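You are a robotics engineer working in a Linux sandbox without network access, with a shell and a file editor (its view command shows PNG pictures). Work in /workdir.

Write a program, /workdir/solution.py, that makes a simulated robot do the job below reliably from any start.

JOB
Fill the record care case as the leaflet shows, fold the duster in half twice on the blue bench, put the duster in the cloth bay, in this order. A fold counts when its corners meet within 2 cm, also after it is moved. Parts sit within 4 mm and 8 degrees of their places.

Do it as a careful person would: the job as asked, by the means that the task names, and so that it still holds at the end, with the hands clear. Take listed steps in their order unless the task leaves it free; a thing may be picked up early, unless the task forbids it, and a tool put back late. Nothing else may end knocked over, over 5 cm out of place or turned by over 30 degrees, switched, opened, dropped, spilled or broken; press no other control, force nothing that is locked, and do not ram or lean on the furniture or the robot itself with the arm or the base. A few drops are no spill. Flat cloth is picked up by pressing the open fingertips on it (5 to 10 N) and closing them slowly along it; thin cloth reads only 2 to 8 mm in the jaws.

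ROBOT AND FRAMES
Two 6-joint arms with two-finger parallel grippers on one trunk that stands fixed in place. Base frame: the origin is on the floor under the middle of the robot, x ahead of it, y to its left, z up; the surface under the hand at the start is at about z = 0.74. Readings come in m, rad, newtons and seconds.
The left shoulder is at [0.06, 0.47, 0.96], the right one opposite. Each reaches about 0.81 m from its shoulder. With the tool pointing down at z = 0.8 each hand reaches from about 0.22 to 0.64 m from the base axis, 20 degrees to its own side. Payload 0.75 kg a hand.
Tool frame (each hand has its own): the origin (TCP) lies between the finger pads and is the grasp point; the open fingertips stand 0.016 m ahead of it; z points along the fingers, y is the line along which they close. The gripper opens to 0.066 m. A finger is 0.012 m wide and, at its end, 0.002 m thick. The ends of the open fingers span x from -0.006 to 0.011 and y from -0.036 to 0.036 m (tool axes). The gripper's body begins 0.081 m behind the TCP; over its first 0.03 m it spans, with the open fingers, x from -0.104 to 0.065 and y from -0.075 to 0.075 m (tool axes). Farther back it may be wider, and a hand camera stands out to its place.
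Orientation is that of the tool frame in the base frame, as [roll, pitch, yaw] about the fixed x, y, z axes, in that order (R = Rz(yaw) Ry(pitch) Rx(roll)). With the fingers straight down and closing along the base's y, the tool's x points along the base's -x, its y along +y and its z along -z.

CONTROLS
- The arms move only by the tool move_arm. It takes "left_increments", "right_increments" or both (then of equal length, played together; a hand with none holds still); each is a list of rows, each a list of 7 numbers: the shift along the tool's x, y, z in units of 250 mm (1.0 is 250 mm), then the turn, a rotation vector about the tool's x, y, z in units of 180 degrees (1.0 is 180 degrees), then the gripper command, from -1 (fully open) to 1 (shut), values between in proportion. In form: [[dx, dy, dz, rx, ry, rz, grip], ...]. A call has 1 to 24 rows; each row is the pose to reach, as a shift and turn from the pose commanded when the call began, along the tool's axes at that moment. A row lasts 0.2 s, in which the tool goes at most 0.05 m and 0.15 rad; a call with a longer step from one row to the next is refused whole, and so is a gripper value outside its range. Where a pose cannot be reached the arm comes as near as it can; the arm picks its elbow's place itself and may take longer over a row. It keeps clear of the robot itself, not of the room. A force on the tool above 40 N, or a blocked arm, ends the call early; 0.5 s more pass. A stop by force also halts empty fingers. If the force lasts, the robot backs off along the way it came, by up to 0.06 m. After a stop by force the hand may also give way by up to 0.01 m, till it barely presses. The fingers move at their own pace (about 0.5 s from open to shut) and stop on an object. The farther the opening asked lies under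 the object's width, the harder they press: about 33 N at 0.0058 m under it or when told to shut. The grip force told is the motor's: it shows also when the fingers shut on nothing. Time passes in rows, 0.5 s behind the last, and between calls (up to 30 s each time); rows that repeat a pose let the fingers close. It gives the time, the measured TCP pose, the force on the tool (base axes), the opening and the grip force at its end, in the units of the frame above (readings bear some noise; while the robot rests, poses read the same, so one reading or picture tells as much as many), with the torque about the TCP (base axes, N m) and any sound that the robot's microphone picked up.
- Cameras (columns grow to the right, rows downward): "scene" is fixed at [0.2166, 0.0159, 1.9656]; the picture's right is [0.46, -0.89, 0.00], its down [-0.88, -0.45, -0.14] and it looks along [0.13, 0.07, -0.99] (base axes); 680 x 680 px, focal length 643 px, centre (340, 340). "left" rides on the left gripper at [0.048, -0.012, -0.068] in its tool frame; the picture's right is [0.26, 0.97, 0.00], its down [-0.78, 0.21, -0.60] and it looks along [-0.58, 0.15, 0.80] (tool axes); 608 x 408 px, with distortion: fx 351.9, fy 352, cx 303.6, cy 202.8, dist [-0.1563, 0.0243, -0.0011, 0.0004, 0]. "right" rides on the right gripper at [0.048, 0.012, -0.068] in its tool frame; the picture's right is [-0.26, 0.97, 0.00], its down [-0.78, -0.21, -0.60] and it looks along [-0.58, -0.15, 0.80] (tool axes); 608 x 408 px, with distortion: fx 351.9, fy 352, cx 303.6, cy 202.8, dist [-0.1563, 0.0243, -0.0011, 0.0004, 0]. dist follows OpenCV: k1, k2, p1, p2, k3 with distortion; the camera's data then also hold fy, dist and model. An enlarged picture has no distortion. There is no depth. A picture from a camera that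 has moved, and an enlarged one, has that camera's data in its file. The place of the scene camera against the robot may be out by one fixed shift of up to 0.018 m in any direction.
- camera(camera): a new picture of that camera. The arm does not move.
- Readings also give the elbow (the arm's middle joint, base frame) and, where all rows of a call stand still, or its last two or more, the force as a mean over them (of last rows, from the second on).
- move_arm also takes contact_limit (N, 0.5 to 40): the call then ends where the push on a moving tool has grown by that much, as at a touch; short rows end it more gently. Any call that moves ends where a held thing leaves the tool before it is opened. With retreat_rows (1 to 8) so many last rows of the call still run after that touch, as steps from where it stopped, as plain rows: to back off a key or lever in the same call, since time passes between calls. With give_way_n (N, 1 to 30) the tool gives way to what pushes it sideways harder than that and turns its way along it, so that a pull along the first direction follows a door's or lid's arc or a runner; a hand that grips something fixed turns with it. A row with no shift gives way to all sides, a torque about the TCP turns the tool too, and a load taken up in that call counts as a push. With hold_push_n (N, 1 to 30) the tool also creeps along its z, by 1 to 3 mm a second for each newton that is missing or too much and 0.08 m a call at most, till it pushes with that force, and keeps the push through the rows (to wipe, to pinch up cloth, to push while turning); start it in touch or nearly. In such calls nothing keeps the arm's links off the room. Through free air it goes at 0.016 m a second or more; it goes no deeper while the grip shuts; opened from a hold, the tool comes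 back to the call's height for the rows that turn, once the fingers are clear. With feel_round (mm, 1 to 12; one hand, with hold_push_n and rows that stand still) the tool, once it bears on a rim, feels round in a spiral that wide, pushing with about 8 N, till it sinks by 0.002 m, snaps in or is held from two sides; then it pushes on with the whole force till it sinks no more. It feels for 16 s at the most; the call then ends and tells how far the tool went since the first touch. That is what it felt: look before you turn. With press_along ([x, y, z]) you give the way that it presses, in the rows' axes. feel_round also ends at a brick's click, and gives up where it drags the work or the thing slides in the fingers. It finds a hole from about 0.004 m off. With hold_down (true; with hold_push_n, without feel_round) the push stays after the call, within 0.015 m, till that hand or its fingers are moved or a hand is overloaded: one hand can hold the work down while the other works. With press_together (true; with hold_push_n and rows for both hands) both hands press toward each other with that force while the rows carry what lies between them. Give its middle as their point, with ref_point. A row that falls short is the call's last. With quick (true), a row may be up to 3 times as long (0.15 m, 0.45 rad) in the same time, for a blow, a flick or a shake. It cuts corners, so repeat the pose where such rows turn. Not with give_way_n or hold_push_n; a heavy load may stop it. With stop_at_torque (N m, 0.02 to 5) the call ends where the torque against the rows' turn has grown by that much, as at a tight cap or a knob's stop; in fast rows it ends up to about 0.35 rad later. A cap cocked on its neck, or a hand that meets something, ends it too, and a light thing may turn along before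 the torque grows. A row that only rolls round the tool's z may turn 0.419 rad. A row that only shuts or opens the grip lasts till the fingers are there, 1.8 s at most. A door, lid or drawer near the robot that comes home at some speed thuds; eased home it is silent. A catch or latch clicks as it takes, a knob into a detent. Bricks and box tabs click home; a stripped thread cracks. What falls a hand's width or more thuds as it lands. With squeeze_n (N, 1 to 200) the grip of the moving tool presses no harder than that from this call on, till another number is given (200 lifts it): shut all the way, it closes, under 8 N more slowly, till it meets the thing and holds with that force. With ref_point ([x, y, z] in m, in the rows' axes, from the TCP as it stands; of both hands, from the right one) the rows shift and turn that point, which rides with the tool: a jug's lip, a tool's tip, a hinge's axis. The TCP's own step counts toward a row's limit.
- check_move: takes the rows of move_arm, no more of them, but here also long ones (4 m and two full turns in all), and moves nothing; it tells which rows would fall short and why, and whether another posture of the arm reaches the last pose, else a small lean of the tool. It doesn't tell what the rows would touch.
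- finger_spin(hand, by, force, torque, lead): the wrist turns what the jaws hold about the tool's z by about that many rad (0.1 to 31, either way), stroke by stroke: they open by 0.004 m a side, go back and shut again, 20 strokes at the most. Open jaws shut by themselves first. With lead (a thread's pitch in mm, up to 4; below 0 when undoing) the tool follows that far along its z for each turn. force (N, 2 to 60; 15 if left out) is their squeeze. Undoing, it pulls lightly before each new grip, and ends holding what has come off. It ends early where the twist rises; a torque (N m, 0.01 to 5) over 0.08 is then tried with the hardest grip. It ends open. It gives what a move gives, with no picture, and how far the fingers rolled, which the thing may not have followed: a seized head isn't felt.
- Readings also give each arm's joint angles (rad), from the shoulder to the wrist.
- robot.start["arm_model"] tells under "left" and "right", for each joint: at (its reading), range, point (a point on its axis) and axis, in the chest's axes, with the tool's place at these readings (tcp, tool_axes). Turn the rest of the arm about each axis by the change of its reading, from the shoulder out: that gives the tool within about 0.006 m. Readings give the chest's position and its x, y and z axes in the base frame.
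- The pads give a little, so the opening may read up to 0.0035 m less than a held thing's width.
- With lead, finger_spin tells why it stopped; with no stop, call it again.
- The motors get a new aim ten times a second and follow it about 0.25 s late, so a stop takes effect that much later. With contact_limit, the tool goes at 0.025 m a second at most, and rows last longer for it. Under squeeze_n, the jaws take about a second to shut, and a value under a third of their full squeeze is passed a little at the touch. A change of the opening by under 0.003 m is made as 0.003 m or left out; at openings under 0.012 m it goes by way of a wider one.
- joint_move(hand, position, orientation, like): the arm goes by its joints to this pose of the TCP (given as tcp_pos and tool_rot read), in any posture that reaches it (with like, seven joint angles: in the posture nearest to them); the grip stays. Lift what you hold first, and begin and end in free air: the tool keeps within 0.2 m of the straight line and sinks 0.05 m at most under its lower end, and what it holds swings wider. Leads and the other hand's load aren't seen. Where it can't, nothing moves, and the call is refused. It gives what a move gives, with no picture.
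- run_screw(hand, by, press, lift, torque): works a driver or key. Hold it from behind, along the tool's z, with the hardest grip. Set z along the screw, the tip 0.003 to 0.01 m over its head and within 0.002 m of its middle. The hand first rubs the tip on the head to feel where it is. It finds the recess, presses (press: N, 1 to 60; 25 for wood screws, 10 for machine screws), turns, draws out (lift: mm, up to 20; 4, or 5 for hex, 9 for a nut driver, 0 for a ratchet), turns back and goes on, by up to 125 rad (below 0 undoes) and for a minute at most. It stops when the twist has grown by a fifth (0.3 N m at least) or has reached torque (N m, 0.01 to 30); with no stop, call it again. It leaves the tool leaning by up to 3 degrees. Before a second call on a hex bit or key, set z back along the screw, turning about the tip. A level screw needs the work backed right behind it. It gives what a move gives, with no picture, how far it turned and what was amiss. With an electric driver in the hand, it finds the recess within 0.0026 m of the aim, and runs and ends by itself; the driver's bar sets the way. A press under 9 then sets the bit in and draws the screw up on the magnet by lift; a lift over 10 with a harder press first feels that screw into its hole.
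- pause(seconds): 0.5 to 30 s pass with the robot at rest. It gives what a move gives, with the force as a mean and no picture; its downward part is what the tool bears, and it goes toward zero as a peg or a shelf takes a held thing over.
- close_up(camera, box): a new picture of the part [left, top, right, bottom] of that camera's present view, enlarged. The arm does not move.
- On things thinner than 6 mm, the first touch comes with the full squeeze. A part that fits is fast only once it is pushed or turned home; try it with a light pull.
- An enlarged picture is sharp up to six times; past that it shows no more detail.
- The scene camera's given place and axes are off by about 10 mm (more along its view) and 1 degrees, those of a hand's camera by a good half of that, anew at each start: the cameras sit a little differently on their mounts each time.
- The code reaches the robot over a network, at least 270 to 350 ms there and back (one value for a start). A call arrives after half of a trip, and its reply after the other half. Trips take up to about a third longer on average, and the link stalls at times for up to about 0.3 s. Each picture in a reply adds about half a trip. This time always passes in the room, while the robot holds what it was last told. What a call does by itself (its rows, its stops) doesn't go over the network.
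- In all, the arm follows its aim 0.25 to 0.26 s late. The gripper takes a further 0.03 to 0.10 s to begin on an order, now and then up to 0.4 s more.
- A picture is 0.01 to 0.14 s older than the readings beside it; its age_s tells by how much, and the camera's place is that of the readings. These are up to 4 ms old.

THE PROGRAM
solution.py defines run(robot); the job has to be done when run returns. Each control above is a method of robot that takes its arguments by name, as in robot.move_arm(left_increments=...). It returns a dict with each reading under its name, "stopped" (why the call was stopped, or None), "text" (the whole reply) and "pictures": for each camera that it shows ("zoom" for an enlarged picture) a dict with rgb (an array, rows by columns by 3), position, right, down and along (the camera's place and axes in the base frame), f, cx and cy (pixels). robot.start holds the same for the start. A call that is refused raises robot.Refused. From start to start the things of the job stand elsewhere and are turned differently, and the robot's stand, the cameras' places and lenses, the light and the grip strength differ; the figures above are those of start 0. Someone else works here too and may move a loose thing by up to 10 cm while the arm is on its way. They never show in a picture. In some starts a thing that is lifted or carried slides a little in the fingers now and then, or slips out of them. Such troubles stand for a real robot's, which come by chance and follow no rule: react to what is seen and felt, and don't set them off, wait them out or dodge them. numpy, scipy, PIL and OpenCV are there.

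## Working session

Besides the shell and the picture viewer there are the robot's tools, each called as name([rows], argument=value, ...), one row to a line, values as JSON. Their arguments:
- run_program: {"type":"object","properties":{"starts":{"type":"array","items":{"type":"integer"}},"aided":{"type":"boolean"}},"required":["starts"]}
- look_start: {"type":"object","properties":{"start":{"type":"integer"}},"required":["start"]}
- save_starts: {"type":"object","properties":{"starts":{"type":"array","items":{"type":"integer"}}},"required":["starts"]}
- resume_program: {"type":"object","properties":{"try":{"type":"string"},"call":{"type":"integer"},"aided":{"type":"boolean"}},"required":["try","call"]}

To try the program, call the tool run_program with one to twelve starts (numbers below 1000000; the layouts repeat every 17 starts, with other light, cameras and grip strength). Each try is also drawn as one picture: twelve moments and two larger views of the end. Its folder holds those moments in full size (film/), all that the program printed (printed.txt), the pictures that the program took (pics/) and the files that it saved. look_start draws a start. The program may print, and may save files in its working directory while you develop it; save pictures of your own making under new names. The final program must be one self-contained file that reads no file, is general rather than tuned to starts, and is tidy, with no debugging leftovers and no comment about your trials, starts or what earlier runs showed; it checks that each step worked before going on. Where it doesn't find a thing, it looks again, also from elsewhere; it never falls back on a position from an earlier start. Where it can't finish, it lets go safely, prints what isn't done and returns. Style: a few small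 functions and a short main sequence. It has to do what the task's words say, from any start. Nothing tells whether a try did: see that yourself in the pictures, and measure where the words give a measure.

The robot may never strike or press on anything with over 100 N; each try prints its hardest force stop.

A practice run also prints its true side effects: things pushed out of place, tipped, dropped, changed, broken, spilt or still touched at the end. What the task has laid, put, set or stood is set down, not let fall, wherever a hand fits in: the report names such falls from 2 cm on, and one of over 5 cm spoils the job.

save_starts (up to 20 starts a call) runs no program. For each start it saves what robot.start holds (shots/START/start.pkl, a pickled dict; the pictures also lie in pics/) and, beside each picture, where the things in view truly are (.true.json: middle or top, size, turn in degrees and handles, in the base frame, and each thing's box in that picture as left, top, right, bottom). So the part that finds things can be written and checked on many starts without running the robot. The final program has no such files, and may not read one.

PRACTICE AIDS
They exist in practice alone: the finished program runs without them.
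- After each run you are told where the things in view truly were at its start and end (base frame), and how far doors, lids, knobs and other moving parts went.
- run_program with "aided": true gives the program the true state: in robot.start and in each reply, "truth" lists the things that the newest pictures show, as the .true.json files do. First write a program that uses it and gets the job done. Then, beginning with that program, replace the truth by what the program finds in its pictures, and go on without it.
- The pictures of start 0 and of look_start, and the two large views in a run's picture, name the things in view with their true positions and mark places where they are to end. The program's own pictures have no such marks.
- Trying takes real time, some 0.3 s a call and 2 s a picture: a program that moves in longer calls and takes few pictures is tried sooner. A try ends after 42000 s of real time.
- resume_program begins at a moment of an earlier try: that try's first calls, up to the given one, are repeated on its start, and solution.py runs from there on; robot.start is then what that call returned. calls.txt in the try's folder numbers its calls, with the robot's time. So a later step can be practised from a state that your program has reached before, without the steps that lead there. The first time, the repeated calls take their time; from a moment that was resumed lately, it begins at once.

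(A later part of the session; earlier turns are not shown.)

```bash
cd /workdir && cat src/25_parts.py src/30_arm.py
```

```text
# ---------------------------------------------------------------- the parts

PAINTS = {  # against the bench, in logarithms: red over green, blue over green, brightness
    "green": (-0.44, -0.75, -0.5), "lime": (0.06, -1.09, 0.3), "steel": (0.01, 0.0, -0.35), "bevel": (0.15, -0.15, 0.2),
    "satin": (0.15, -0.15, 0.46), "black": (0.16, -0.15, -0.75), "gold": (0.41, -1.2, -0.3), "bronze": (0.24, -0.8, -0.7),
    "white": (0.16, -0.19, 0.25), "red": (1.08, -0.2, -0.26), "velvet": (0.5, -0.13, -0.67), "wood": (0.47, -0.37, -0.42),
    "amber": (0.55, -0.45, -0.69), "yellow": (0.31, -0.89, -0.3), "orange": (0.76, -0.74, -0.43), "blue": (-0.31, 0.22, -0.17),
    "paper": (0.2, -0.27, 0.6),
}


class Part:
    """A rectangle of half size core, grown by a radius that changes with height.

    The profile runs from the foot to the top as (radius, height, paint up to there), in mm like core.
    The fingers hold it between the two heights of band; load is its weight in newtons.
    """

    def __init__(self, name, core, band, profile, load=0.3):
        self.name, self.core, self.band, self.load = name, np.array(core) / 1000, np.array(band) / 1000, load
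        steps = np.array([(0, 0)] + [p[:2] for p in profile]) / 1000
        self.radii, self.heights = steps[:, 0], steps[:, 1] + 1e-7 * np.arange(len(steps))
        self.height, self.round = self.heights[-1], not self.core.any()
        self.long = core[0] > core[1]
        self.middle = np.array([0, 0, self.height / 2])
        self.symmetry = 24 if self.round else 4 if core[0] == core[1] else 2
        self.width = 2 * (self.core[1] + self.radius(self.band[1] - 0.003))
        self.size = np.hypot(*self.core) + self.radii.max()
        rings, paints = [steps[0]], []
        for start, end, (_, _, paint) in zip(steps, steps[1:], profile):
            count = int(np.linalg.norm(end - start) / 0.003) + 1
            rings += list(np.linspace(start, end, count + 1)[1:])
            paints += [paint] * count
        turns = (np.arange(48 if self.round else 16) + 0.5) * np.pi / (24 if self.round else 8)
        slants = np.c_[np.cos(turns), np.sin(turns)]
        sides, across = outline(self.core, 0, 0.003)
        points, normals = np.vstack([sides, np.sign(slants) * self.core]), np.vstack([across, slants])
        order = np.argsort(np.arctan2(*(points + 0.001 * normals).T[::-1]))
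        points, normals = points[order], normals[order]
        self.mesh = np.array([lift(points + r * (normals if r >= 0 else points / self.core[1]), z) for r, z in rings])
        self.paints = np.array(paints)

    def sunk(self):
        """What shows of it in its pocket."""
        shown, first = copy(self), np.argmax(self.mesh[:, 0, 2] >= DEPTH)
        shown.mesh, shown.paints = self.mesh[first:], self.paints[first:]
        return shown

    def radius(self, z):
        return np.interp(z, self.heights, self.radii)

    def distance(self, points):
        """About how far points lie outside of it."""
        z = points[..., 2]
        radius = self.radius(np.clip(z, 0.001, self.height - 0.001))
        return np.maximum(outside(self.core, radius, points), np.maximum(-z, z - self.height))

    def unhidden(self, points, eye):
        rays = points[:, None] + unit(eye - points)[:, None] * np.geomspace(0.0012, 0.08, 14)[:, None]
        inside = (outside(self.core, self.radius(rays[..., 2]), rays) < -0.0003) & (rays[..., 2] < self.height - 0.0003)
        return ~(inside & (rays[..., 2] > 0)).any(1)

    def faces(self, eye):
        """For each face of the mesh, the area that it shows to the eye; below zero where it faces away."""
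        beside = np.roll(self.mesh, -1, 1)
        normals = np.cross(beside[1:] - self.mesh[:-1], self.mesh[1:] - beside[:-1]) / 2
        return (unit(eye - self.mesh[:-1]) * normals).sum(-1)

    def edges(self, eye):
        """Its outline and the borders between its paints, as far as the eye sees them."""
        mesh, front = self.mesh, self.faces(eye) > -1e-10
        level = (front[1:] != front[:-1]) | (front[1:] & (self.paints[1:] != self.paints[:-1])[:, None])
        upright = front != np.roll(front, 1, 1)
        start = np.vstack([mesh[1:-1][level], mesh[:-1][upright]])
        end = np.vstack([np.roll(mesh, -1, 1)[1:-1][level], mesh[1:][upright]])
        seen = self.unhidden((start + end) / 2, eye) & (np.linalg.norm(end - start, axis=1) > 0.0005)
        return (start + end)[seen] / 2, unit(end - start)[seen]

    def spots(self, eye, count):
        """Points spread evenly over what the eye sees of it, and their paints."""
        middles = ((self.mesh[:-1] + np.roll(self.mesh, -1, 1)[1:]) / 2).reshape(-1, 3)
        area = np.cumsum(np.maximum(self.faces(eye).ravel(), 0) * self.unhidden(middles, eye))
        chosen = np.searchsorted(area, (np.arange(count) + 0.5) / count * area[-1])
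        return middles[chosen], self.paints[chosen // self.mesh.shape[1]]

    def halo(self, eye):
        """Points that the eye sees just beside it."""
        turns, points = np.linspace(0, 2 * np.pi, 16, endpoint=False), self.mesh.reshape(-1, 3)
        aside = np.c_[np.cos(turns), np.sin(turns)] @ np.linalg.svd([eye - self.middle])[2][1:]
        return points[(points @ aside.T).argmax(0)] + 0.004 * aside

    def stances(self, upright):
        """The ways it can rest on a level surface, with its middle over the origin."""
        tips = [(0, 0, 0)] if upright else [(np.pi / 2, 0, 0), (np.pi, 0, 0)] + [(0, np.pi / 2, 0)] * self.long
        for tip in tips:
            T = pose(turn=tip) @ pose(-self.middle)
            T = raised(T, -apply(T, self.mesh)[..., 2].min())
            span = 2 * np.pi if abs(T[2, 2]) < 0.5 else 2 * np.pi / self.symmetry
            yield from (flat(0, 0, 0, yaw) @ T for yaw in np.arange(0, span, np.pi / 12))


PARTS = [  # in the order of the leaflet
    Part("bubble level", (0, 0), (13, 25), [
        (14, 0, "green"), (14, 25, "green"), (13, 26, "green"), (11, 26.1, "green"), (0, 26.2, "lime")]),
    Part("single adapter", (0, 0), (10.5, 20), [
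        (19, 0, "steel"), (19, 20.3, "steel"), (11, 27.6, "bevel"), (3.6, 27.6, "satin"), (0, 27.6, "black")]),
    Part("record weight", (0, 0), (29, 44), [
        (24.9, 0, "bronze"), (24.9, 20.4, "bronze"), (23.6, 21.6, "gold"), (11, 24.2, "gold"), (11, 35.3, "gold"),
        (13.2, 35.3, "gold"), (14, 36.1, "gold"), (14, 42.8, "gold"), (12.8, 44, "gold"), (0, 44, "gold")], load=4.6),
    Part("spare stylus pod", (13.5, 13.5), (13, 30), [
        (0.7, 0, "white"), (1.5, 0.8, "white"), (1.5, 19.8, "white"), (1.2, 20.6, "red"), (1.2, 30.9, "red"),
        (0.3, 31.8, "red"), (-13, 31.8, "red")]),
    Part("record brush", (42, 12), (13, 26), [
        (3.4, 0, "velvet"), (4.2, 0.8, "velvet"), (4.2, 5.5, "velvet"), (3, 7.5, "velvet"), (4, 10.3, "wood"),
        (4, 25.6, "wood"), (2.9, 28.5, "wood"), (0, 29.6, "wood"), (-11.5, 29.6, "wood")]),
    Part("stylus fluid bottle", (0, 0), (18, 36), [
        (12, 0, "amber"), (12, 15.4, "amber"), (12, 34, "yellow"), (12, 36.1, "amber"), (7.9, 44.8, "amber"),
        (7.9, 61.1, "black"), (7.1, 61.9, "black"), (0, 61.9, "black")]),
    Part("stylus brush", (0, 0), (13, 30), [
        (9, 0, "orange"), (9, 29.6, "orange"), (6, 35.6, "orange"), (5, 35.6, "orange"), (5, 41.7, "black"),
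        (4.3, 42.4, "black"), (0, 42.4, "black")]),
    Part("wash bottle", (0, 0), (42, 65), [
        (17, 0, "blue"), (17, 18.7, "blue"), (17, 55.7, "white"), (17, 65.3, "blue"), (9.5, 74.5, "blue"),
        (8.5, 79.4, "blue"), (9.6, 79.4, "white"), (9.6, 94.8, "white"), (8.6, 95.8, "white"), (0, 95.8, "white")]),
]


def resemblance(view, part, T, shifts=np.zeros((1, 3))):
    """How well the view shows the part's paints, and others beside them, for each shift of T."""
    eye = apply(inv(T), view.T[:3, 3])
    spots, paints = part.spots(eye, 80)
    pixels = view.project(apply(T, np.vstack([spots, part.halo(eye)])) + shifts[:, None])
    tints, seen = view.tints(pixels), view.shows(pixels)
    own = likeness(tints[:, :80], np.array([PAINTS[paint] for paint in paints])) * seen[:, :80]
    beside = np.max([likeness(tints[:, 80:], PAINTS[paint]) for paint in set(part.paints) - {"steel", "black"}], axis=0)
    return own.sum(1) / np.maximum(seen[:, :80].sum(1), 40) - 0.5 * beside.mean(1)


def likeness(tints, paint):
    spread = (0.1, 0.18, 0.45) + np.abs(paint) * (0.14, 0.14, 0)
    return 1 / (1 + (((tints - paint) / spread) ** 2).sum(-1) ** 2)


def support(case, point):
    """Height of what a part would stand on at this point."""
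    local = apply(inv(case), point)
    if outside(CASE, 0, local) > 0:
        return BENCH
    return BENCH + (FLOOR if max(within(shape, local) for shape in (BAY, *POCKETS.values())) > 0 else FOAM)


def search_part(view, part, case, free, upright):
    """Poses at which the view resembles the part, on the free bench or in the case, the best first."""
    cell, found = 0.004, []
    xs, ys = case[0, 3] + np.arange(-0.25, 0.5, cell), case[1, 3] + np.arange(-0.5, 0.6, cell)
    points = lift(grid(xs, ys), BENCH + part.height / 2)
    pixels = view.project(points).reshape(len(xs), len(ys), 2)
    tints = view.tints(pixels)
    paint = np.max([likeness(tints, PAINTS[paint]) for paint in set(part.paints) - {"steel", "black", "white"}], axis=0)
    paint, blur = paint * view.shows(pixels), part.width / cell / 3
    peaks = (cv2.GaussianBlur(paint, (0, 0), blur) - cv2.GaussianBlur(paint, (0, 0), 3 * blur)).ravel() * free(points)
    shifts = lift(grid(*[np.arange(-1, 1.01, 0.125) * (0.012 + part.height / 4)] * 2), 0)
    for _ in range(8 if upright else 4):
        point = points[peaks.argmax()]
        peaks[np.linalg.norm(points - point, axis=1) < 0.03] = -1
        for stance in part.stances(upright):
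            T = flat(point[0], point[1], support(case, point)) @ stance
            scores = resemblance(view, part, T, shifts) * free(point + shifts)
            found.append((scores.max(), pose(shifts[scores.argmax()]) @ T))
    return [T for score, T in sorted(found, key=lambda pair: -pair[0])[:6] if score > 0.25]


def fit_part(view, part, T, shift, tilt=1e-5, rise=1e-5):
    """Refine a part's pose, known to within shift, tilt and rise; also gives how sure that match is."""
    span = shift * view.focal[0] / np.linalg.norm(apply(T, part.middle) - view.T[:3, 3])
    spread = np.array([shift, shift, rise, tilt, tilt, 0.2])
    level = pose(apply(T, part.middle))
    posed = inv(level) @ T

    def edges(eye):
        points, tangents = part.edges(apply(inv(posed), eye))
        return apply(posed, points), tangents @ posed[:3, :3].T

    if part.round and abs(T[2, 2]) > 0.7:
        spread[5] = 1e-5
    level, share, _ = align(view, edges, level, spread, np.geomspace(np.clip(1.5 * span, 4, 40), 2, 7))
    return level @ posed, share + resemblance(view, part, level @ posed)[0]

# ---------------------------------------------------------------- the arms

UPPER, FORE, HAND, CRANK = np.hypot(0.05955, 0.3), 0.3, 0.1997, np.arctan2(0.05955, 0.3)
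OPEN = 0.066
SAFE = BENCH + 0.16
MOUNTS = {"left": pose((0.0476, -0.0125, -0.0677), (-0.5435, -0.4178, 1.2642)),
          "right": pose((0.0475, 0.0125, -0.0668), (-0.4484, -0.5820, 1.7592))}
GIVE = np.array([0, 3.7, 3, 6, 10, 0]) / 1000  # of the joints, in rad for a newton metre
ERROR_SIGMA = np.repeat([0.015, 0.05, 0.02, 0.02, 0.004, 0.007], 3)


def forward(q):
    """Tool pose from the shoulder for six joint angles."""
    upper = pose(turn=(0, 0, q[0])) @ pose(turn=(0, q[1] + CRANK, 0)) @ pose((0, 0, UPPER), (0, q[2] - CRANK, 0))
    return upper @ pose((0, 0, FORE), (0, 0, q[3])) @ pose(turn=(0, q[4], 0)) @ pose((0, 0, HAND), (0, 0, q[5]))


def backward(T):
    """Joint angles for a tool pose from the shoulder; the elbow stays a little bent where it is out of reach."""
    wrist = T[:3, 3] - HAND * T[:3, 2]
    bend = np.arccos(np.clip((wrist @ wrist - UPPER ** 2 - FORE ** 2) / (2 * UPPER * FORE), -1, 0.96))
    waist = np.arctan2(wrist[1], wrist[0])
    lean = np.arctan2(np.hypot(*wrist[:2]), wrist[2]) - np.arctan2(FORE * np.sin(bend), UPPER + FORE * np.cos(bend))
    M = (pose(turn=(0, 0, waist)) @ pose(turn=(0, lean + bend, 0))).T @ T
    return np.array([waist, lean - CRANK, bend + CRANK, np.arctan2(M[1, 2], M[0, 2]),
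                     np.arccos(np.clip(M[2, 2], -1, 1)), np.arctan2(M[2, 1], -M[2, 0])])


def moments(q, load):
    """Torque on the shoulder from the arm and its load, and on the elbow and the wrist from the load alone."""
    elbow = UPPER * np.sin(q[1] + CRANK)
    wrist, reach = elbow + FORE * np.sin(q[1] + q[2]), np.hypot(*forward(q)[:2, 3])
    return np.array([0, 8 * elbow + 7.9 * wrist + (3.4 + load) * reach, load * (reach - elbow), 0, load * (reach - wrist), 0])


def friction_lead(q, direction, load):
    """How far the joints' aim has to lie from q to hold them there (direction 0) or to move them on (+-1)."""
    torque = moments(q, load)
    band = (3, 12.5, 7.5, 1.5, 4.5, 2.5) + torque * (0, 1.2, 0.5, 0, 2, 0)
    return band * direction / 1000 - GIVE * torque - (0, 0, 0.005, 0, 0, 0)


def sweep(start, end, pace=1.0):
    """A path on which all joints turn evenly."""
    count = int(np.abs((end - start) / (0.07, 0.1, 0.13, 0.12, 0.12, 0.12)).max() / pace) + 1
    return [start + (end - start) * (k + 1) / count for k in range(count)]


def finger_corners(opening, side):
    """Corners of the wedge that holds one finger, in the tool frame."""
    tip = grid((-0.006, 0.011), (0, 0.003), (0.016,))
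    root = grid((-0.031, 0.035), (0, 0.032), (-0.052,))
    return (np.vstack([tip, root]) + (0, opening / 2, 0)) * (1, side, 1)


class Arm:
    """One arm, moved and read in the room frame."""

    def __init__(self, robot, side):
        self.robot, self.side = robot, side
        self.shoulder = pose(np.add(robot.start["arm_model"][side]["point"][1], robot.start["chest position"]))
        self.errors = np.zeros(18)  # joint offsets, then shift and turn of the arm's foot and of its camera
        self.trim = np.zeros(6)  # what the joints need on top of their lead, as learnt at the present spot
        self.bench = None  # the bench's colour in its camera
        self.grip, self.load = OPEN, 0.0
        self.read(robot.start)
        self.aim = self.told

    def read(self, reply):
        turn = Rotation.from_euler("xyz", reply[self.side + "_tool_rot"]).as_rotvec()
        self.told = pose(reply[self.side + "_tcp_pos"], turn)
        self.opening = reply[self.side + "_opening"]
        self.force = np.array(reply[self.side + "_force"])

    @property
    def q(self):
        return backward(inv(self.shoulder) @ self.told)

    @property
    def T(self):
        return self.place(self.q)

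    @property
    def foot(self):
        """The shoulder's place in the room frame."""
        return self.shoulder @ pose(self.errors[6:9], self.errors[9:12])

    def place(self, q):
        return self.foot @ forward(q + self.errors[:6])

    def joints(self, T):
        return backward(inv(self.foot) @ T) - self.errors[:6]

    def reaches(self, T):
        q = self.joints(T)
        return abs(q[0]) < 1.5 and -0.6 < q[1] < 1.19 and 0.55 < q[2] < 2.65 and abs(q[3]) < 1.7 and 0.3 < q[4] < 2.1 and abs(q[5]) < 2.9

    def eye(self, told):
        """True pose of the hand camera from the pose told with a picture."""
        mount = MOUNTS[self.side]
        q = backward(inv(self.shoulder) @ told @ inv(mount))
        return self.place(q) @ pose(self.errors[12:15], self.errors[15:]) @ mount

    def look(self):
        view = View(self.robot.camera(camera=self.side)["pictures"][self.side])
        self.told = view.told @ inv(MOUNTS[self.side])
        view.T, view.bench = self.eye(view.told), view.bench if self.bench is None else self.bench
        for side in (-1, 1):
            corners = finger_corners(self.opening, side)
            share = np.linspace(0, 1, 8)[:, None, None, None]
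            points = (corners[:4, None] * (1 - share) + corners[None, 4:] * share).reshape(-1, 3)
            pixels = view.project(apply(self.T, points)).astype(np.int32)
            cv2.fillConvexPoly(view.hidden, cv2.convexHull(pixels), 1)
        return view

    def jump(self, T):
        """Go through free air by the robot's own planning, which also sets the aim anew."""
        self.aim = self.shoulder @ forward(self.joints(T))
        angles = Rotation.from_matrix(self.aim[:3, :3]).as_euler("xyz")
        check([self], self.robot.joint_move(hand=self.side, position=self.aim[:3, 3].tolist(), orientation=angles.tolist()))

    def row(self, aim):
        return [*(twist(inv(self.aim) @ aim) / np.repeat([0.25, np.pi], 3)).tolist(), float(1 - 2 * self.grip / OPEN)]

    def lead(self, q, direction):
        return q + friction_lead(q, direction, self.load) + self.trim

    def leads(self, path, rest):
        """Joint aims that lead each joint along a path against its friction; at rest the lead is taken off."""
        steps = np.diff([self.q] + path, axis=0)
        steps += 0.3 * (path[-1] - self.q) * (len(path) < 9)
        aims = [self.lead(q, np.clip(step / 0.0008, -1, 1)) for q, step in zip(path, steps)]
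        return aims + [aims[-1]] * 2 + [self.lead(path[-1], 0)] if rest else aims

    def follow(self, path, rest=True):
        play({self: self.leads(path, rest)})

    def line(self, start, goal, step):
        gap = twist(inv(start) @ goal)
        count = int(max(np.linalg.norm(gap[:3]) / step, np.linalg.norm(gap[3:]) / 0.11)) + 1
        return [self.joints(blend(start, goal, (k + 1) / count)) for k in range(count)]

    def move(self, *goals, step=0.03, rest=True):
        """Go straight from pose to pose."""
        self.follow([q for leg in zip((self.T, *goals), goals) for q in self.line(*leg, step)], rest)

    def lower(self, start, goal, step=0.002):
        """Come from start to goal in one steady move, as small corrections stick and jump; gives what it is off."""
        self.follow(self.line(self.T, start, 0.008) + self.line(start, goal, step))
        return (self.T - goal)[:3, 3]

    def settle(self, start, goal, tolerance, tries=3):
        """Come down like that through free air, learning the joints' friction, till it ends near enough."""
        for _ in range(tries):
            off = self.lower(start, goal, 0.003)
            self.trim = self.trim + np.clip(0.6 * (self.joints(goal) - self.q), -0.006, 0.006)
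            if np.linalg.norm(off * (1, 1, 0.6)) < tolerance:
                return

    def swing(self, goal):
        """Go to a pose high above the bench by turning all joints evenly."""
        self.follow(sweep(self.q, self.joints(goal)))

    def stay(self, grips, **options):
        """Keep the aim while the jaws go through these openings."""
        self.grip = grips[-1]
        rows = [[0.0] * 6 + [float(1 - 2 * grip / OPEN)] for grip in grips]
        check([self], self.robot.move_arm(**{self.side + "_increments": rows}, **options))

    def parking(self):
        out = np.sign(self.shoulder[1, 3])
        return tool(self.shoulder[:3, 3] + (0.2, 0.24 * out, 0.04), 0.6 * out)


def check(arms, reply):
    """Take the readings of a call. One that ended early leaves the arms resting where they got to."""
    for arm in arms:
        arm.read(reply)
    if reply["stopped"] or "out of reach" in reply["text"]:
        for arm in arms:
            arm.aim = arm.shoulder @ forward(arm.lead(arm.q, 0))
        raise Retry(reply["stopped"] or "out of reach")


def play(aims):
    """Play each arm's list of joint aims as rows, all in step."""
    rows = {arm: [arm.aim] for arm in aims}
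    for angles in zip(*aims.values()):
        legs = {arm: (rows[arm][-1], arm.shoulder @ forward(q)) for arm, q in zip(aims, angles)}
        steps = np.array([twist(inv(start) @ end) for start, end in legs.values()]).reshape(-1, 2, 3)
        count = int((np.linalg.norm(steps, axis=-1) / (0.047, 0.14)).max()) + 1
        for arm, leg in legs.items():
            rows[arm] += [blend(*leg, (k + 1) / count) for k in range(count)]
    for first in range(1, max(map(len, rows.values()), default=0), 24):
        batch = {arm: poses[first:first + 24] for arm, poses in rows.items()}
        check(batch, arm.robot.move_arm(**{arm.side + "_increments": [arm.row(T) for T in batch[arm]] for arm in batch}))
        for arm in batch:
            arm.aim = batch[arm][-1]


def viewpoints(arm, case, count):
    """Poses from which the hand camera sees the case, as unlike in their joint angles as can be."""
    mount, options = MOUNTS[arm.side][:3, 3], []
    middle, sight = apply(case, (0, -0.07, FOAM)), unit(np.array([-0.42, mount[1], 0.9]))
    for yaw, tilt, roll in product(np.radians(np.arange(-120, 121, 10)), np.arange(-0.45, 0.7, 0.18), (-0.35, 0, 0.35)):
        turned = tool((0, 0, 0), yaw, tilt) @ pose(turn=roll * sight)
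        for distance in np.arange(0.22, 0.8, 0.06):
            T = pose(middle - apply(turned, mount + distance * sight)) @ turned
            if 0.25 < T[0, 3] < middle[0] + 0.1 and SAFE < T[2, 3] < SAFE + 0.2 and arm.reaches(T):
                options.append((distance + 0.1 * abs(tilt + 0.2), T))
    if len(options) < count:
        raise Unfinished("the %s hand has no view of the case" % arm.side)
    options.sort(key=lambda option: option[0])
    poses = [T for cost, T in options if cost < options[0][0] + 0.18]
    angles, chosen = np.array([arm.joints(T) for T in poses]) * (2, 3, 2, 1.5, 1.5, 0.6), [0]
    while len(chosen) < count:
        chosen.append(np.linalg.norm(angles[:, None] - angles[chosen], axis=-1).min(1).argmax())
    order = [chosen.pop(0)]
    while chosen:
        order.append(chosen.pop(np.linalg.norm(angles[chosen] - angles[order[-1]], axis=1).argmin()))
    return [poses[k] for k in order]


def solve_errors(arm, case, sightings):
    """Set the arm's errors to those that best explain how its camera saw the case."""
    def misfit(errors):
        arm.errors = errors
        gaps = [root @ twist(inv(arm.eye(told) @ seen) @ case) for told, seen, root in sightings]
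        return np.r_[np.ravel(gaps), errors / ERROR_SIGMA]

    arm.errors = least_squares(misfit, arm.errors, loss="soft_l1", f_scale=3, x_scale=ERROR_SIGMA, max_nfev=12).x


def sight_case(view, guess):
    """The case as the camera sees it, with the weight of that sighting; None if it is not found."""
    seen, share, information = fit_case(view, guess)
    if share < 0.7:
        return None
    spread = np.linalg.inv(information + np.eye(6)) + np.diag(np.repeat([1.5e-4, 4e-4], 3) ** 2)
    return view.told, inv(view.T) @ seen, np.linalg.cholesky(np.linalg.inv(spread)).T


def calibrate(arm, case, count=8):
    """Find the arm's errors from pictures of the case."""
    views, sightings = [], []
    for T in viewpoints(arm, case, count):
        arm.swing(T)
        views.append(arm.look())
        guess = case if len(sightings) > 2 else match_case(views[-1], case[:2, 3], 0.09, heading(case) + np.arange(-0.2, 0.21, 0.05))
        sightings += filter(None, [sight_case(views[-1], guess)])
        if sightings:
            solve_errors(arm, case, sightings)
    for view in views:
        view.T = arm.eye(view.told)
    sightings = list(filter(None, [sight_case(view, case) for view in views]))
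    if len(sightings) < 5:
        raise Unfinished("the %s hand's camera did not find the case" % arm.side)
    solve_errors(arm, case, sightings)
    arm.bench = np.median([view.bench for view in views], axis=0)
```

```bash
cd /workdir && cat src/35_scene.py src/40_plan.py
```

```text
# ---------------------------------------------------------------- what stands where

SURE, LIKELY = 1.1, 0.85  # least match for a part to count as seen: anywhere, and where it is expected
UPRIGHT = np.cos(np.radians(8))


def hide(view, points, hidden=1):
    """Mark what lies in and just round these points' outline as not seen, or as seen."""
    pixels = np.clip(view.project(points.reshape(-1, 3)), -3000, 3000).astype(np.int32)
    hull = cv2.convexHull(pixels)
    cv2.fillConvexPoly(view.hidden, hull, hidden)
    cv2.polylines(view.hidden, [hull], True, hidden, 5 if hidden else 13)


def without(view, places):
    """A copy of the view in which these parts are blanked out."""
    other = copy(view)
    other.hidden = view.hidden.copy()
    for part, T in places.items():
        hide(other, apply(T, part.mesh))
    return other


def blue_map(view, xs, ys):
    """Where the view shows the bare bench, on a grid."""
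    pixels = view.project(lift(grid(xs, ys), BENCH)).reshape(len(xs), len(ys), 2)
    return ((np.abs(view.tints(pixels)) < (0.08, 0.08, 0.4)).all(-1) & view.shows(pixels)).astype(np.uint8)


def bench_edge(view, case):
    """How far ahead of the robot the bench begins."""
    xs = np.arange(0.1, 0.5, 0.002)
    blue = cv2.morphologyEx(blue_map(view, xs, case[1, 3] + np.arange(-0.2, 0.7, 0.004)), cv2.MORPH_OPEN, np.ones((7, 5)))
    return np.quantile(xs[blue.argmax(0)][blue.any(0)], 0.7)


class Scene:
    """The case, the parts and the leaflet, as the fixed camera shows them once it is levelled on the case."""

    def __init__(self, robot):
        self.robot, self.places = robot, {}
        self.whole = View(robot.camera(camera="scene")["pictures"]["scene"])
        guess = match_case(self.whole, (0.45, -0.1), 0.45, np.radians(np.arange(-180, 180, 4)))
        view = self.zoom(guess[:3, 3], 0.23)
        seen, share, _ = fit_case(view, guess, sigma=(0.02, 0.02, 0.02, 0.02, 0.02, 0.1))
        if share < 0.6:
            raise Unfinished("the case was not found")
        self.case = flat(seen[0, 3], seen[1, 3], BENCH, heading(seen))
        self.whole.T = self.case @ inv(seen) @ view.T
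        self.edge = bench_edge(self.whole, self.case)

    def zoom(self, point, half):
        """An enlarged picture of what lies within half of a point."""
        size = np.array(self.whole.rgb.shape[1::-1])
        reach = min(half * self.whole.focal[0] / np.linalg.norm(point - self.whole.T[:3, 3]), size.min() / 2 - 2)
        middle = np.clip(self.whole.project(np.asarray(point)), reach, size - reach)
        box = np.r_[middle - reach, middle + reach].round().astype(int).tolist()
        view = View(self.robot.close_up(camera="scene", box=box)["pictures"]["zoom"])
        view.T = self.whole.T
        return view

    def pocket(self, part):
        return self.case @ flat(*POCKETS[part.name][0], FLOOR, np.pi / 2)

    def seated(self, part):
        if part not in self.places:
            return False
        off = inv(self.pocket(part)) @ self.places[part]
        return np.linalg.norm(off[:3, 3]) < 0.0035 and off[2, 2] > UPRIGHT and (part.round or np.cos(part.symmetry * heading(off)) > 0.85)

    def find_case(self, view):
        """Follow the case if it has been moved, with the parts in it."""
        planar, before = (0.01, 0.01, 1e-5, 1e-5, 1e-5, 0.05), self.case
        case, share, _ = fit_case(without(view, self.places), before, planar, (6, 4, 2.5, 1.5))
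        if share < 0.6:
            guess = match_case(view, before[:2, 3], 0.16, heading(before) + np.radians(np.arange(-60, 61, 3)))
            case, share, _ = fit_case(view, guess, planar)
        if share < 0.4:
            raise Unfinished("the case was not found")
        self.case = case
        for part, T in self.places.items():
            if support(before, T[:3, 3]) > BENCH:
                self.places[part] = case @ inv(before) @ T

    def find_leaflet(self, view):
        """The outline of the leaflet on the bench: the largest patch of paper beyond the case."""
        cell, self.leaflet = 0.004, None
        xs, ys = np.arange(0.3, 1.0, cell), self.case[1, 3] + np.arange(-0.6, 0.6, cell)
        points = lift(grid(xs, ys), BENCH)
        pixels = view.project(points).reshape(len(xs), len(ys), 2)
        tints = view.tints(pixels)
        paper = (tints[..., 2] > 0.25) & (np.abs(tints[..., :2] - (0.2, -0.25)) < (0.1, 0.15)).all(-1) & view.shows(pixels)
        paper &= (outside(CASE, 0.04, apply(inv(self.case), points)) > 0).reshape(paper.shape)
        paper = cv2.morphologyEx(paper.astype(np.uint8), cv2.MORPH_CLOSE, np.ones((3, 3)))
        cv2.drawContours(paper, cv2.findContours(paper, cv2.RETR_EXTERNAL, cv2.CHAIN_APPROX_NONE)[0], -1, 1, -1)
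        paper = cv2.morphologyEx(paper, cv2.MORPH_OPEN, cv2.getStructuringElement(cv2.MORPH_ELLIPSE, (13, 13)))
        patches = cv2.findContours(paper, cv2.RETR_EXTERNAL, cv2.CHAIN_APPROX_NONE)[0]
        if patches:
            self.leaflet = ConvexHull(max(patches, key=cv2.contourArea)[:, 0, ::-1] * cell + (xs[0], ys[0])).equations

    def find_bare(self, view):
        """Spots with nothing but blue bench round them."""
        cell = 0.004
        xs, ys = np.arange(0.2, 0.75, cell), self.case[1, 3] + np.arange(-0.5, 0.5, cell)
        blue = cv2.erode(blue_map(view, xs, ys), np.ones((21, 21)), borderValue=0)
        self.bare = lift(grid(xs[::6], ys[::6]), BENCH)[blue[::6, ::6].ravel() > 0]

    def off_leaflet(self, points):
        return np.ones(len(points)) if self.leaflet is None else (lift(points[:, :2], 1) @ self.leaflet.T).max(1)

    def find_part(self, view, part):
        """Its pose, looked for where it was, then upright elsewhere, then toppled; None if it is not seen."""
        others = {other: T for other, T in self.places.items() if other is not part}

        def free(points):
            gaps = [np.linalg.norm(points[:, :2] - apply(T, other.middle)[:2], axis=1) - 0.015 for other, T in others.items()]
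            return np.min(gaps + [self.off_leaflet(points)], axis=0) > 0

        def fit(T):
            sunk = T[2, 2] > UPRIGHT and within(TRAY, apply(inv(self.case), T[:3, 3])) > 0 and T[2, 3] < BENCH + FOAM - 0.003
            return fit_part(view, part.sunk() if sunk else part, T, 0.003 if sunk else 0.006)

        fits = [fit(self.places[part])] if part in self.places else []
        for upright in (True, False):
            if not any(match > SURE for _, match in fits):
                fits += map(fit, search_part(view, part, self.case, free, upright))
        T, match = max(fits, key=lambda pair: pair[1], default=(None, 0))
        expected = part in self.places and np.linalg.norm((T - self.places[part])[:3, 3]) < 0.008
        return T if match > (LIKELY if expected else SURE) else None

    def find_parts(self, view, parts):
        """Note where these parts are; gives those that the view does not show."""
        missing = []
        for part in parts:
            T = self.find_part(view, part)
            if T is None:
                missing.append(part)
            else:
                self.places[part] = T
        return missing

    def clearance(self, points, ignore=()):
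        """The least distance from these points to the case's walls, the leaflet and the parts."""
        local = apply(inv(self.case), points)
        walls = np.max([outside(CASE, 0, local), within(TRAY, local), within(BAY, local), local[:, 2] - RIM], axis=0)
        gaps = [walls.min(), (self.off_leaflet(points) + 0.3 * local[:, 2]).min() - 0.008]
        return min(gaps + [part.distance(apply(inv(T), points)).min() for part, T in self.places.items() if part not in ignore])


# ---------------------------------------------------------------- planning a move

EASE = 0.003  # how far each finger opens to let go
PAD = np.array([0.0025, 0, 0.016])  # between the fingertips
BODY = np.vstack([  # the undersides of the rail, the motor and the camera, in the tool frame
    grid(np.linspace(-0.03, 0.034, 7), np.linspace(-0.075, 0.075, 15), [-0.065]),
    grid(np.linspace(-0.105, -0.04, 7), np.linspace(-0.075, 0.075, 15), [-0.081]),
    grid([-0.105, 0.065], np.linspace(-0.075, 0.075, 15), [-0.081, -0.11]),
    grid([0.045, 0.056, 0.067], np.linspace(-0.025, 0.025, 5), [-0.066])])


@cache
def hand_points(opening):
    """Points all over the gripper, in the tool frame."""
    points = [BODY]
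    for share in np.linspace(0, 1, 11) ** 1.3:
        half = np.array([0.0085 + 0.0215 * share, 0.0015 + 0.0125 * share])
        ring = np.vstack([outline(half, 0, 0.007)[0], grid((-1, 1), (-1, 1)) * half]) + (PAD[0], opening / 2 + half[1])
        points += [lift(ring * (1, side), PAD[2] - 0.061 * share) for side in (-1, 1)]
    return np.vstack(points)


def hand_room(scene, T, opening, part):
    """How far the gripper at T stays from everything but this part."""
    points = apply(T, hand_points(round(opening, 3)))
    return min(scene.clearance(points, [part]), points[:len(BODY), 2].min() - BENCH - FLOOR)


def crowding(room):
    return np.inf if room < 0.0015 else 60 * max(0.009 - room, 0) + 2 * max(0.03 - room, 0)


def strain(arm, T):
    """How awkward it is for the arm to work at T and above it."""
    if not (arm.reaches(T) and arm.reaches(raised(T, 0.05))):
        return np.inf
    q = arm.joints(T)
    return 0.1 * q[3] ** 2 + 0.02 * q[5] ** 2 + max(0.95 - q[2], 0) + max(0.7 - q[2], 0) + max(0.6 - q[4], 0)


def effort(arm, T, part):
    """How hard it is for the shoulder to lift the part at T."""
    torque = moments(arm.joints(T) + arm.errors[:6], part.load)[1]
    return np.inf if torque > 11.2 else max(torque - 10.2, 0)


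Grasp = namedtuple("Grasp", "cost arm T opening held")  # held: the part in the tool frame once the jaws are shut
Move = namedtuple("Move", "cost part grasp goal put")  # put: the step that takes it to its goal


def grasp_pose(part, place, yaw, tilt, along, low):
    """Tool pose with the fingertips no lower than low over the part's foot."""
    touch = min(0.008, (part.band[1] - low) / 2)
    height = low + touch * np.cos(tilt) + 0.0085 * abs(np.sin(tilt))
    return tool(apply(place, (along, 0, height)), yaw, tilt) @ pose((0, 0, touch) - PAD)


def grasps(scene, arms, part, direct, lifting=True):
    """The ways to take a part where it stands, the best first. As they shut, the jaws turn it by the skew."""
    place, found = scene.places[part], []
    alongs = (0, -0.014, 0.014, -0.027, 0.027) if part.long else (0,)
    skews = (0,) if part.round else (0, -0.15, 0.15) if direct else (0, -0.15, 0.15, -0.3, 0.3, -0.45, 0.45)
    low = part.band[0] if direct or part.band[0] > 0.015 else part.band[0] - 0.005
    for arm, turn, along, skew in product(arms, range(part.symmetry), alongs, skews):
        yaw, known = heading(place) + 2 * np.pi * turn / part.symmetry, len(found)
        for tilt in np.arange(0, 0.5 if direct else 0.92, 0.06):
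            T = grasp_pose(part, place, yaw + skew, tilt, along, low)
            cost = strain(arm, T) + tilt + 1.2 * abs(skew) + 10 * abs(along) + (effort(arm, T, part) if lifting else 0)
            for gap in (0.009, 0.0055) if cost < np.inf and len(found) < known + 6 else ():
                opening = min(part.width / np.cos(skew) + 0.035 * abs(np.tan(skew)) + 2 * gap, OPEN)
                room = hand_room(scene, T, opening, part)
                if room > 0.003:
                    held = inv(grasp_pose(part, place, yaw, tilt, along, low)) @ place
                    found.append(Grasp(cost + crowding(room) + 40 * (0.009 - gap), arm, T, opening, held))
    return sorted(found, key=lambda grasp: grasp.cost)


def best_move(scene, part, options, goals, limit, put):
    """The best grasp and pose to set the part down at, below a limit of cost; goals are pairs of cost and pose."""
    best = Move(limit, part, None, None, put)
    for grasp, (cost, goal) in product(options[:40], goals):
        cost += grasp.cost
        if cost < best.cost and np.linalg.norm(goal[:2, 3] - grasp.arm.foot[:2, 3]) < 0.76:
            T = goal @ inv(grasp.held)
            cost += strain(grasp.arm, T) + effort(grasp.arm, T, part)
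            cost += crowding(hand_room(scene, T, part.width + 2 * EASE, part)) if cost < best.cost else 0
            best = Move(cost, part, grasp, goal, put) if cost < best.cost else best
    return best


def best_drag(scene, arms, part):
    """The best way to slide a part that is too heavy to lift where it stands toward the arm."""
    place, best = scene.places[part], Move(-0.008, part, None, None, drag)
    body = apply(place, part.mesh[:, ::3].reshape(-1, 3))
    for grasp, angle in product(grasps(scene, arms, part, False, False)[:24], np.arange(-1.2, 1.21, 0.15)):
        inward = np.r_[grasp.arm.foot[:2, 3] - place[:2, 3], 0]
        awkward = 0.005 * grasp.cost + 0.02 * max(1 - grasp.arm.joints(grasp.T)[2], 0)
        for length in np.arange(0.01, 0.2, 0.01):
            shift = pose(apply(flat(0, 0, 0, angle), length * unit(inward)))
            room = min(hand_room(scene, shift @ grasp.T, part.width + 2 * EASE, part), scene.clearance(apply(shift, body), [part]) - 0.004)
            if room < 0.006 or not grasp.arm.reaches(shift @ grasp.T):
                break
            awkward = max(awkward, 0.012 - room)
            cost = awkward + 0.05 * length + max(np.linalg.norm(inward - shift[:3, 3]), 0.56) - np.linalg.norm(inward)
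            best = Move(cost, part, grasp, shift @ place, drag) if cost < best.cost else best
    return best


def turned(place, count):
    return [place @ flat(0, 0, 0, 2 * np.pi * k / count) for k in range(count)]


def resting_places(scene, arms, part):
    """Free places in the bay and on the bench, cheapest where the arm next to the pockets can take the part well."""
    shoulder = min((arm.foot[:2, 3] for arm in arms), key=lambda s: np.linalg.norm(s - scene.pocket(part)[:2, 3]))
    bay = apply(scene.case, lift(grid(*[np.linspace(-0.054, 0.054, 5)] * 2) + BAY[0], FLOOR))
    spots, in_bay = [], within(BAY, apply(inv(scene.case), scene.places[part][:3, 3])) > 0
    for spot in scene.bare if in_bay else np.vstack([bay, scene.bare]):
        room = scene.clearance(spot[None] + (0, 0, 0.005), [part]) - part.size
        far = np.linalg.norm(spot[:2] - shoulder)
        way = np.linalg.norm(spot[:2] - scene.places[part][:2, 3])
        if room > 0.012 and way > 0.04 and 0.33 < far < 0.65:
            spots.append((8 * max(0.05 - room, 0) + 6 * max(far - 0.54, 0) + way + 0.3 * (spot[2] > BENCH), spot))
    return [(cost, T) for cost, spot in sorted(spots, key=lambda spot: spot[0]) for T in turned(pose(spot), 18)]


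def in_the_way(scene, arms, part):
    """The loose part that stands most in the way: of the best grasp on this one, or else in the bay."""
    alone = copy(scene)
    alone.places = {other: T for other, T in scene.places.items() if other is part or scene.seated(other)}
    options, others = grasps(alone, arms, part, False, False), set(scene.places) - set(alone.places)
    if not (options and others):
        raise Unfinished("the %s is out of reach" % part.name)
    needed = apply(scene.case, [(*BAY[0], RIM)]) if grasps(scene, arms, part, False) else apply(options[0].T, hand_points(OPEN))
    return min(others, key=lambda other: other.distance(apply(inv(scene.places[other]), needed)).min())


def plan_move(scene, arms, part):
    """The next move: the part to its pocket, else to a better place, else one that is in its way to another place."""
    pockets = [(0, T) for T in turned(scene.pocket(part), part.symmetry)]
    direct = best_move(scene, part, grasps(scene, arms, part, True), pockets, np.inf, insert)
    for _ in range(3):
        if direct.cost < 1.0:
            return direct
        moves = [best_drag(scene, arms, part)] if part.load > 2 and support(scene.case, scene.places[part][:3, 3]) == BENCH else []
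        moves += [best_move(scene, part, grasps(scene, arms, part, False), resting_places(scene, arms, part), direct.cost - 0.5, set_down), direct]
        for move in moves:
            if move.grasp:
                return move
        part = in_the_way(scene, arms, part)
    raise Unfinished("there is no room for the hand at the %s" % part.name)
```

```bash
cd /workdir && cat src/50_pack.py
```

```text
# ---------------------------------------------------------------- packing the case

SLIDE = 0.02  # room under a carried part, as it may slide down in the fingers


def travel(scene, arm, goal, part=None, held=None):
    """Go to a pose, up, across and down, no higher than it takes to pass over everything."""
    points = hand_points(round(arm.grip if part is None else part.width, 3))
    if part is not None:
        points = np.vstack([points, apply(held, part.mesh[::2, ::3]).reshape(-1, 3)])
    start, pace, arm.trim = arm.T, 1 / (1 + 0.5 * arm.load), np.zeros(6)
    room = 0.012 if part is None else SLIDE
    for level in BENCH + np.arange(0.015, 0.25, 0.012):
        ends = [raised(T, max(level - apply(T, points)[:, 2].min(), 0)) for T in (start, goal)]
        path = sweep(*map(arm.joints, ends), pace)
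        between = [arm.place(q) for q in np.linspace(arm.joints(ends[0]), path[-1], int(3 * len(path) * pace) + 2)]
        if all(scene.clearance(cloud, [part]) > room and cloud[:, 2].min() > BENCH + room for cloud in (apply(T, points) for T in between)):
            break
    arm.follow(arm.line(start, ends[0], 0.015 * pace) + path + arm.line(ends[1], goal, 0.015 * pace))


def park(scene, arm):
    travel(scene, arm, arm.parking())


def survey(scene, arms):
    """Look where everything stands; what the fixed camera does not show is looked for with the hands' cameras."""
    view = scene.zoom(apply(scene.case, (0.15, 0, 0)), 0.38)
    scene.find_case(view)
    scene.find_leaflet(view)
    scene.find_bare(view)
    missing = scene.find_parts(view, PARTS)
    if missing:
        raise Unfinished("the %s was not found" % missing[0].name)


def see_part(scene, arm, part, guess):
    """The part on its surface as the hand camera sees it now."""
    T, match = fit_part(arm.look(), part, guess, 0.004, rise=0.001)
    if match < LIKELY or np.linalg.norm(T[:3, 3] - guess[:3, 3]) > 0.008:
        raise Retry("the %s is not where it was" % part.name)
    return T


def see_held(view, arm, part, held):
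    """The part in the tool frame, also where it has slid up or down in the fingers."""
    view, points = without(view, {}), apply(held, part.mesh).reshape(-1, 3)
    hide(view, apply(arm.T, points[np.abs(points[:, 1]) < part.width / 2 + 0.002]), 0)
    tilt = 0.06 if part.long else 0.015
    steady = fit_part(view, part, arm.T @ held, 0.002, tilt, rise=0.001)
    slides = [fit_part(view, part, raised(arm.T @ held, z), 0.0015, tilt, rise=0.003) for z in np.arange(-0.02, 0.01, 0.004)]
    slid = max(slides, key=lambda fit: fit[1])
    return inv(arm.T) @ (slid if slid[1] > steady[1] + 0.15 else steady)[0]


def see_case(scene, view, guess, places):
    """The case as the hand camera sees it now, if enough of it shows beside these parts."""
    view = without(view, places)
    if len(edge_pixels(view, case_edges, guess)[0]) < 60:
        return guess
    case, share, _ = fit_case(view, guess, (0.003, 0.003, 0.002, 0.006, 0.006, 0.01), (12, 8, 5, 3, 2, 2))
    if share < 0.5:
        raise Retry("the case is not where it was")
    return case


def take(scene, part, grasp):
    """Shut the jaws on a part, looking at it again on the way."""
    arm, place = grasp.arm, scene.places[part]
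    relative, arm.grip = inv(place) @ grasp.T, grasp.opening
    rise = apply(place, part.mesh)[..., 2].max() + 0.012 - apply(grasp.T, hand_points(OPEN))[:, 2].min()
    backs = [pose(rise * (np.array([0, 0, 1]) - share * np.r_[grasp.T[:2, 2], 0])) for share in (1, 0.5, 0)]
    back = max(backs, key=lambda back: min(hand_room(scene, blend(np.eye(4), back, k) @ grasp.T, grasp.opening, part) for k in (0.3, 0.6, 1)).clip(max=0.007))
    travel(scene, arm, back @ grasp.T)
    seen = see_part(scene, arm, part, place)
    T = raised(seen, place[2, 3] - seen[2, 3]) @ relative
    arm.settle(back @ T, blend(np.eye(4), back, 0.7) @ T, 0.002)
    arm.settle(blend(np.eye(4), back, 0.7) @ T, T, 0.0018)
    arm.stay([part.width + 0.004, 0, 0, 0])
    if abs(arm.opening - part.width) > 0.005:
        raise Retry("the jaws missed the %s" % part.name)
    arm.load = part.load
    return inv(arm.T) @ T @ grasp.held


def let_go(scene, arm, part):
    arm.load = 0.0
    arm.follow([arm.q])
    arm.stay([part.width + 2 * EASE] * 3)
    arm.move(raised(arm.T, 0.035), step=0.008)


def set_down(scene, arm, part, held, goal):
    """Stand the held part on the bench or in the bay."""
    travel(scene, arm, raised(goal, SLIDE) @ inv(held), part, held)
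    T = goal @ inv(see_held(arm.look(), arm, part, held))
    arm.lower(raised(T, 0.012), raised(T, -0.001))
    scene.places[part] = goal
    let_go(scene, arm, part)


def drag(scene, arm, part, held, goal):
    """Slide the held part over the bench."""
    arm.load = part.load / 2
    try:
        arm.move(pose(np.r_[(goal - arm.T @ held)[:2, 3], 0]) @ arm.T, step=0.004)
    finally:
        scene.places[part] = arm.T @ held
    let_go(scene, arm, part)


def nearest_turn(part, goal, T):
    """The goal, turned about its axis as much like T as the part's shape allows."""
    turn, step = heading(inv(goal) @ T), 2 * np.pi / part.symmetry
    return goal @ flat(0, 0, 0, turn if part.round else step * np.round(turn / step))


def shifted(T, ahead, aside, up):
    """The tool pose T shifted on the level, across and along its closing line, and up."""
    left = unit(T[:3, 1] * (1, 1, 0))
    return pose(ahead * np.cross(left, (0, 0, 1)) + aside * left + (0, 0, up)) @ T


def sink(arm, T, bottom):
    """Lower a part into its pocket, from where T has it on the floor; tells whether it went in.

    One that catches with its edge tips in; it is then pushed on toward its lower end.
    """
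    if arm.lower(raised(T, DEPTH + 0.01), raised(T, DEPTH - 0.0055))[2] > 0.003:
        return False
    return any(arm.lower(shifted(T, ahead, 0, DEPTH - 0.0055 + abs(ahead)), shifted(T, ahead / 2, 0, bottom))[2] < 0.0035
               for ahead in (0, 0.0025, -0.0025))


def insert(scene, arm, part, held, goal):
    """Bring the held part over its pocket by what the hand camera sees, and feel round till it goes in."""
    case, local = scene.case, inv(scene.case) @ goal
    others = {other: inv(case) @ T for other, T in scene.places.items() if other is not part}
    travel(scene, arm, raised(goal, DEPTH + SLIDE) @ inv(held), part, held)
    for ahead, aside in np.array([(3, 0), (11, 0), (-6, 0), (3, 9), (3, -9), (3, 0), (19, 0), (-14, 0)]) / 10000:
        view = arm.look()
        held = see_held(view, arm, part, held)
        case = see_case(scene, view, case, {**{other: case @ T for other, T in others.items()}, part: arm.T @ held})
        T = shifted(nearest_turn(part, case @ local, arm.T @ held) @ inv(held), ahead, aside, 0)
        arm.settle(raised(T, DEPTH + 0.015), raised(T, DEPTH + 0.004), 0.0006)
        tips = apply(inv(case) @ T, hand_points(round(part.width, 3)))[:, 2].min()
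        if sink(arm, T, max(FOAM + 0.0005 - tips, -0.001)):
            scene.places[part] = goal
            return let_go(scene, arm, part)
        arm.move(raised(T, DEPTH + 0.012), step=0.004)
    raise Retry("the %s does not go in" % part.name)


def withdraw(scene, arm, part, held):
    """After a step has failed: stand a part that is still held where it was, and park the hand."""
    if held is not None and abs(arm.opening - part.width) < 0.005:
        T = scene.places[part] @ inv(held)
        if np.linalg.norm((arm.T - T)[:2, 3]) > 0.008:
            travel(scene, arm, raised(T, SLIDE), part, held)
        arm.move(T, step=0.003)
    let_go(scene, arm, part)
    park(scene, arm)
    arm.jump(arm.parking())


def pack(scene, arms):
    """Put the parts in their pockets, in the order of the leaflet."""
    for _ in range(40):
        survey(scene, arms)
        waiting = [part for part in PARTS if not scene.seated(part)]
        if not waiting:
            return
        move, held = plan_move(scene, arms, waiting[0]), None
        try:
            held = take(scene, move.part, move.grasp)
            move.put(scene, move.grasp.arm, move.part, held, move.goal)
            park(scene, move.grasp.arm)
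        except Retry:
            withdraw(scene, move.grasp.arm, move.part, held)
    raise Unfinished("the %s is not in its pocket" % waiting[0].name)
```

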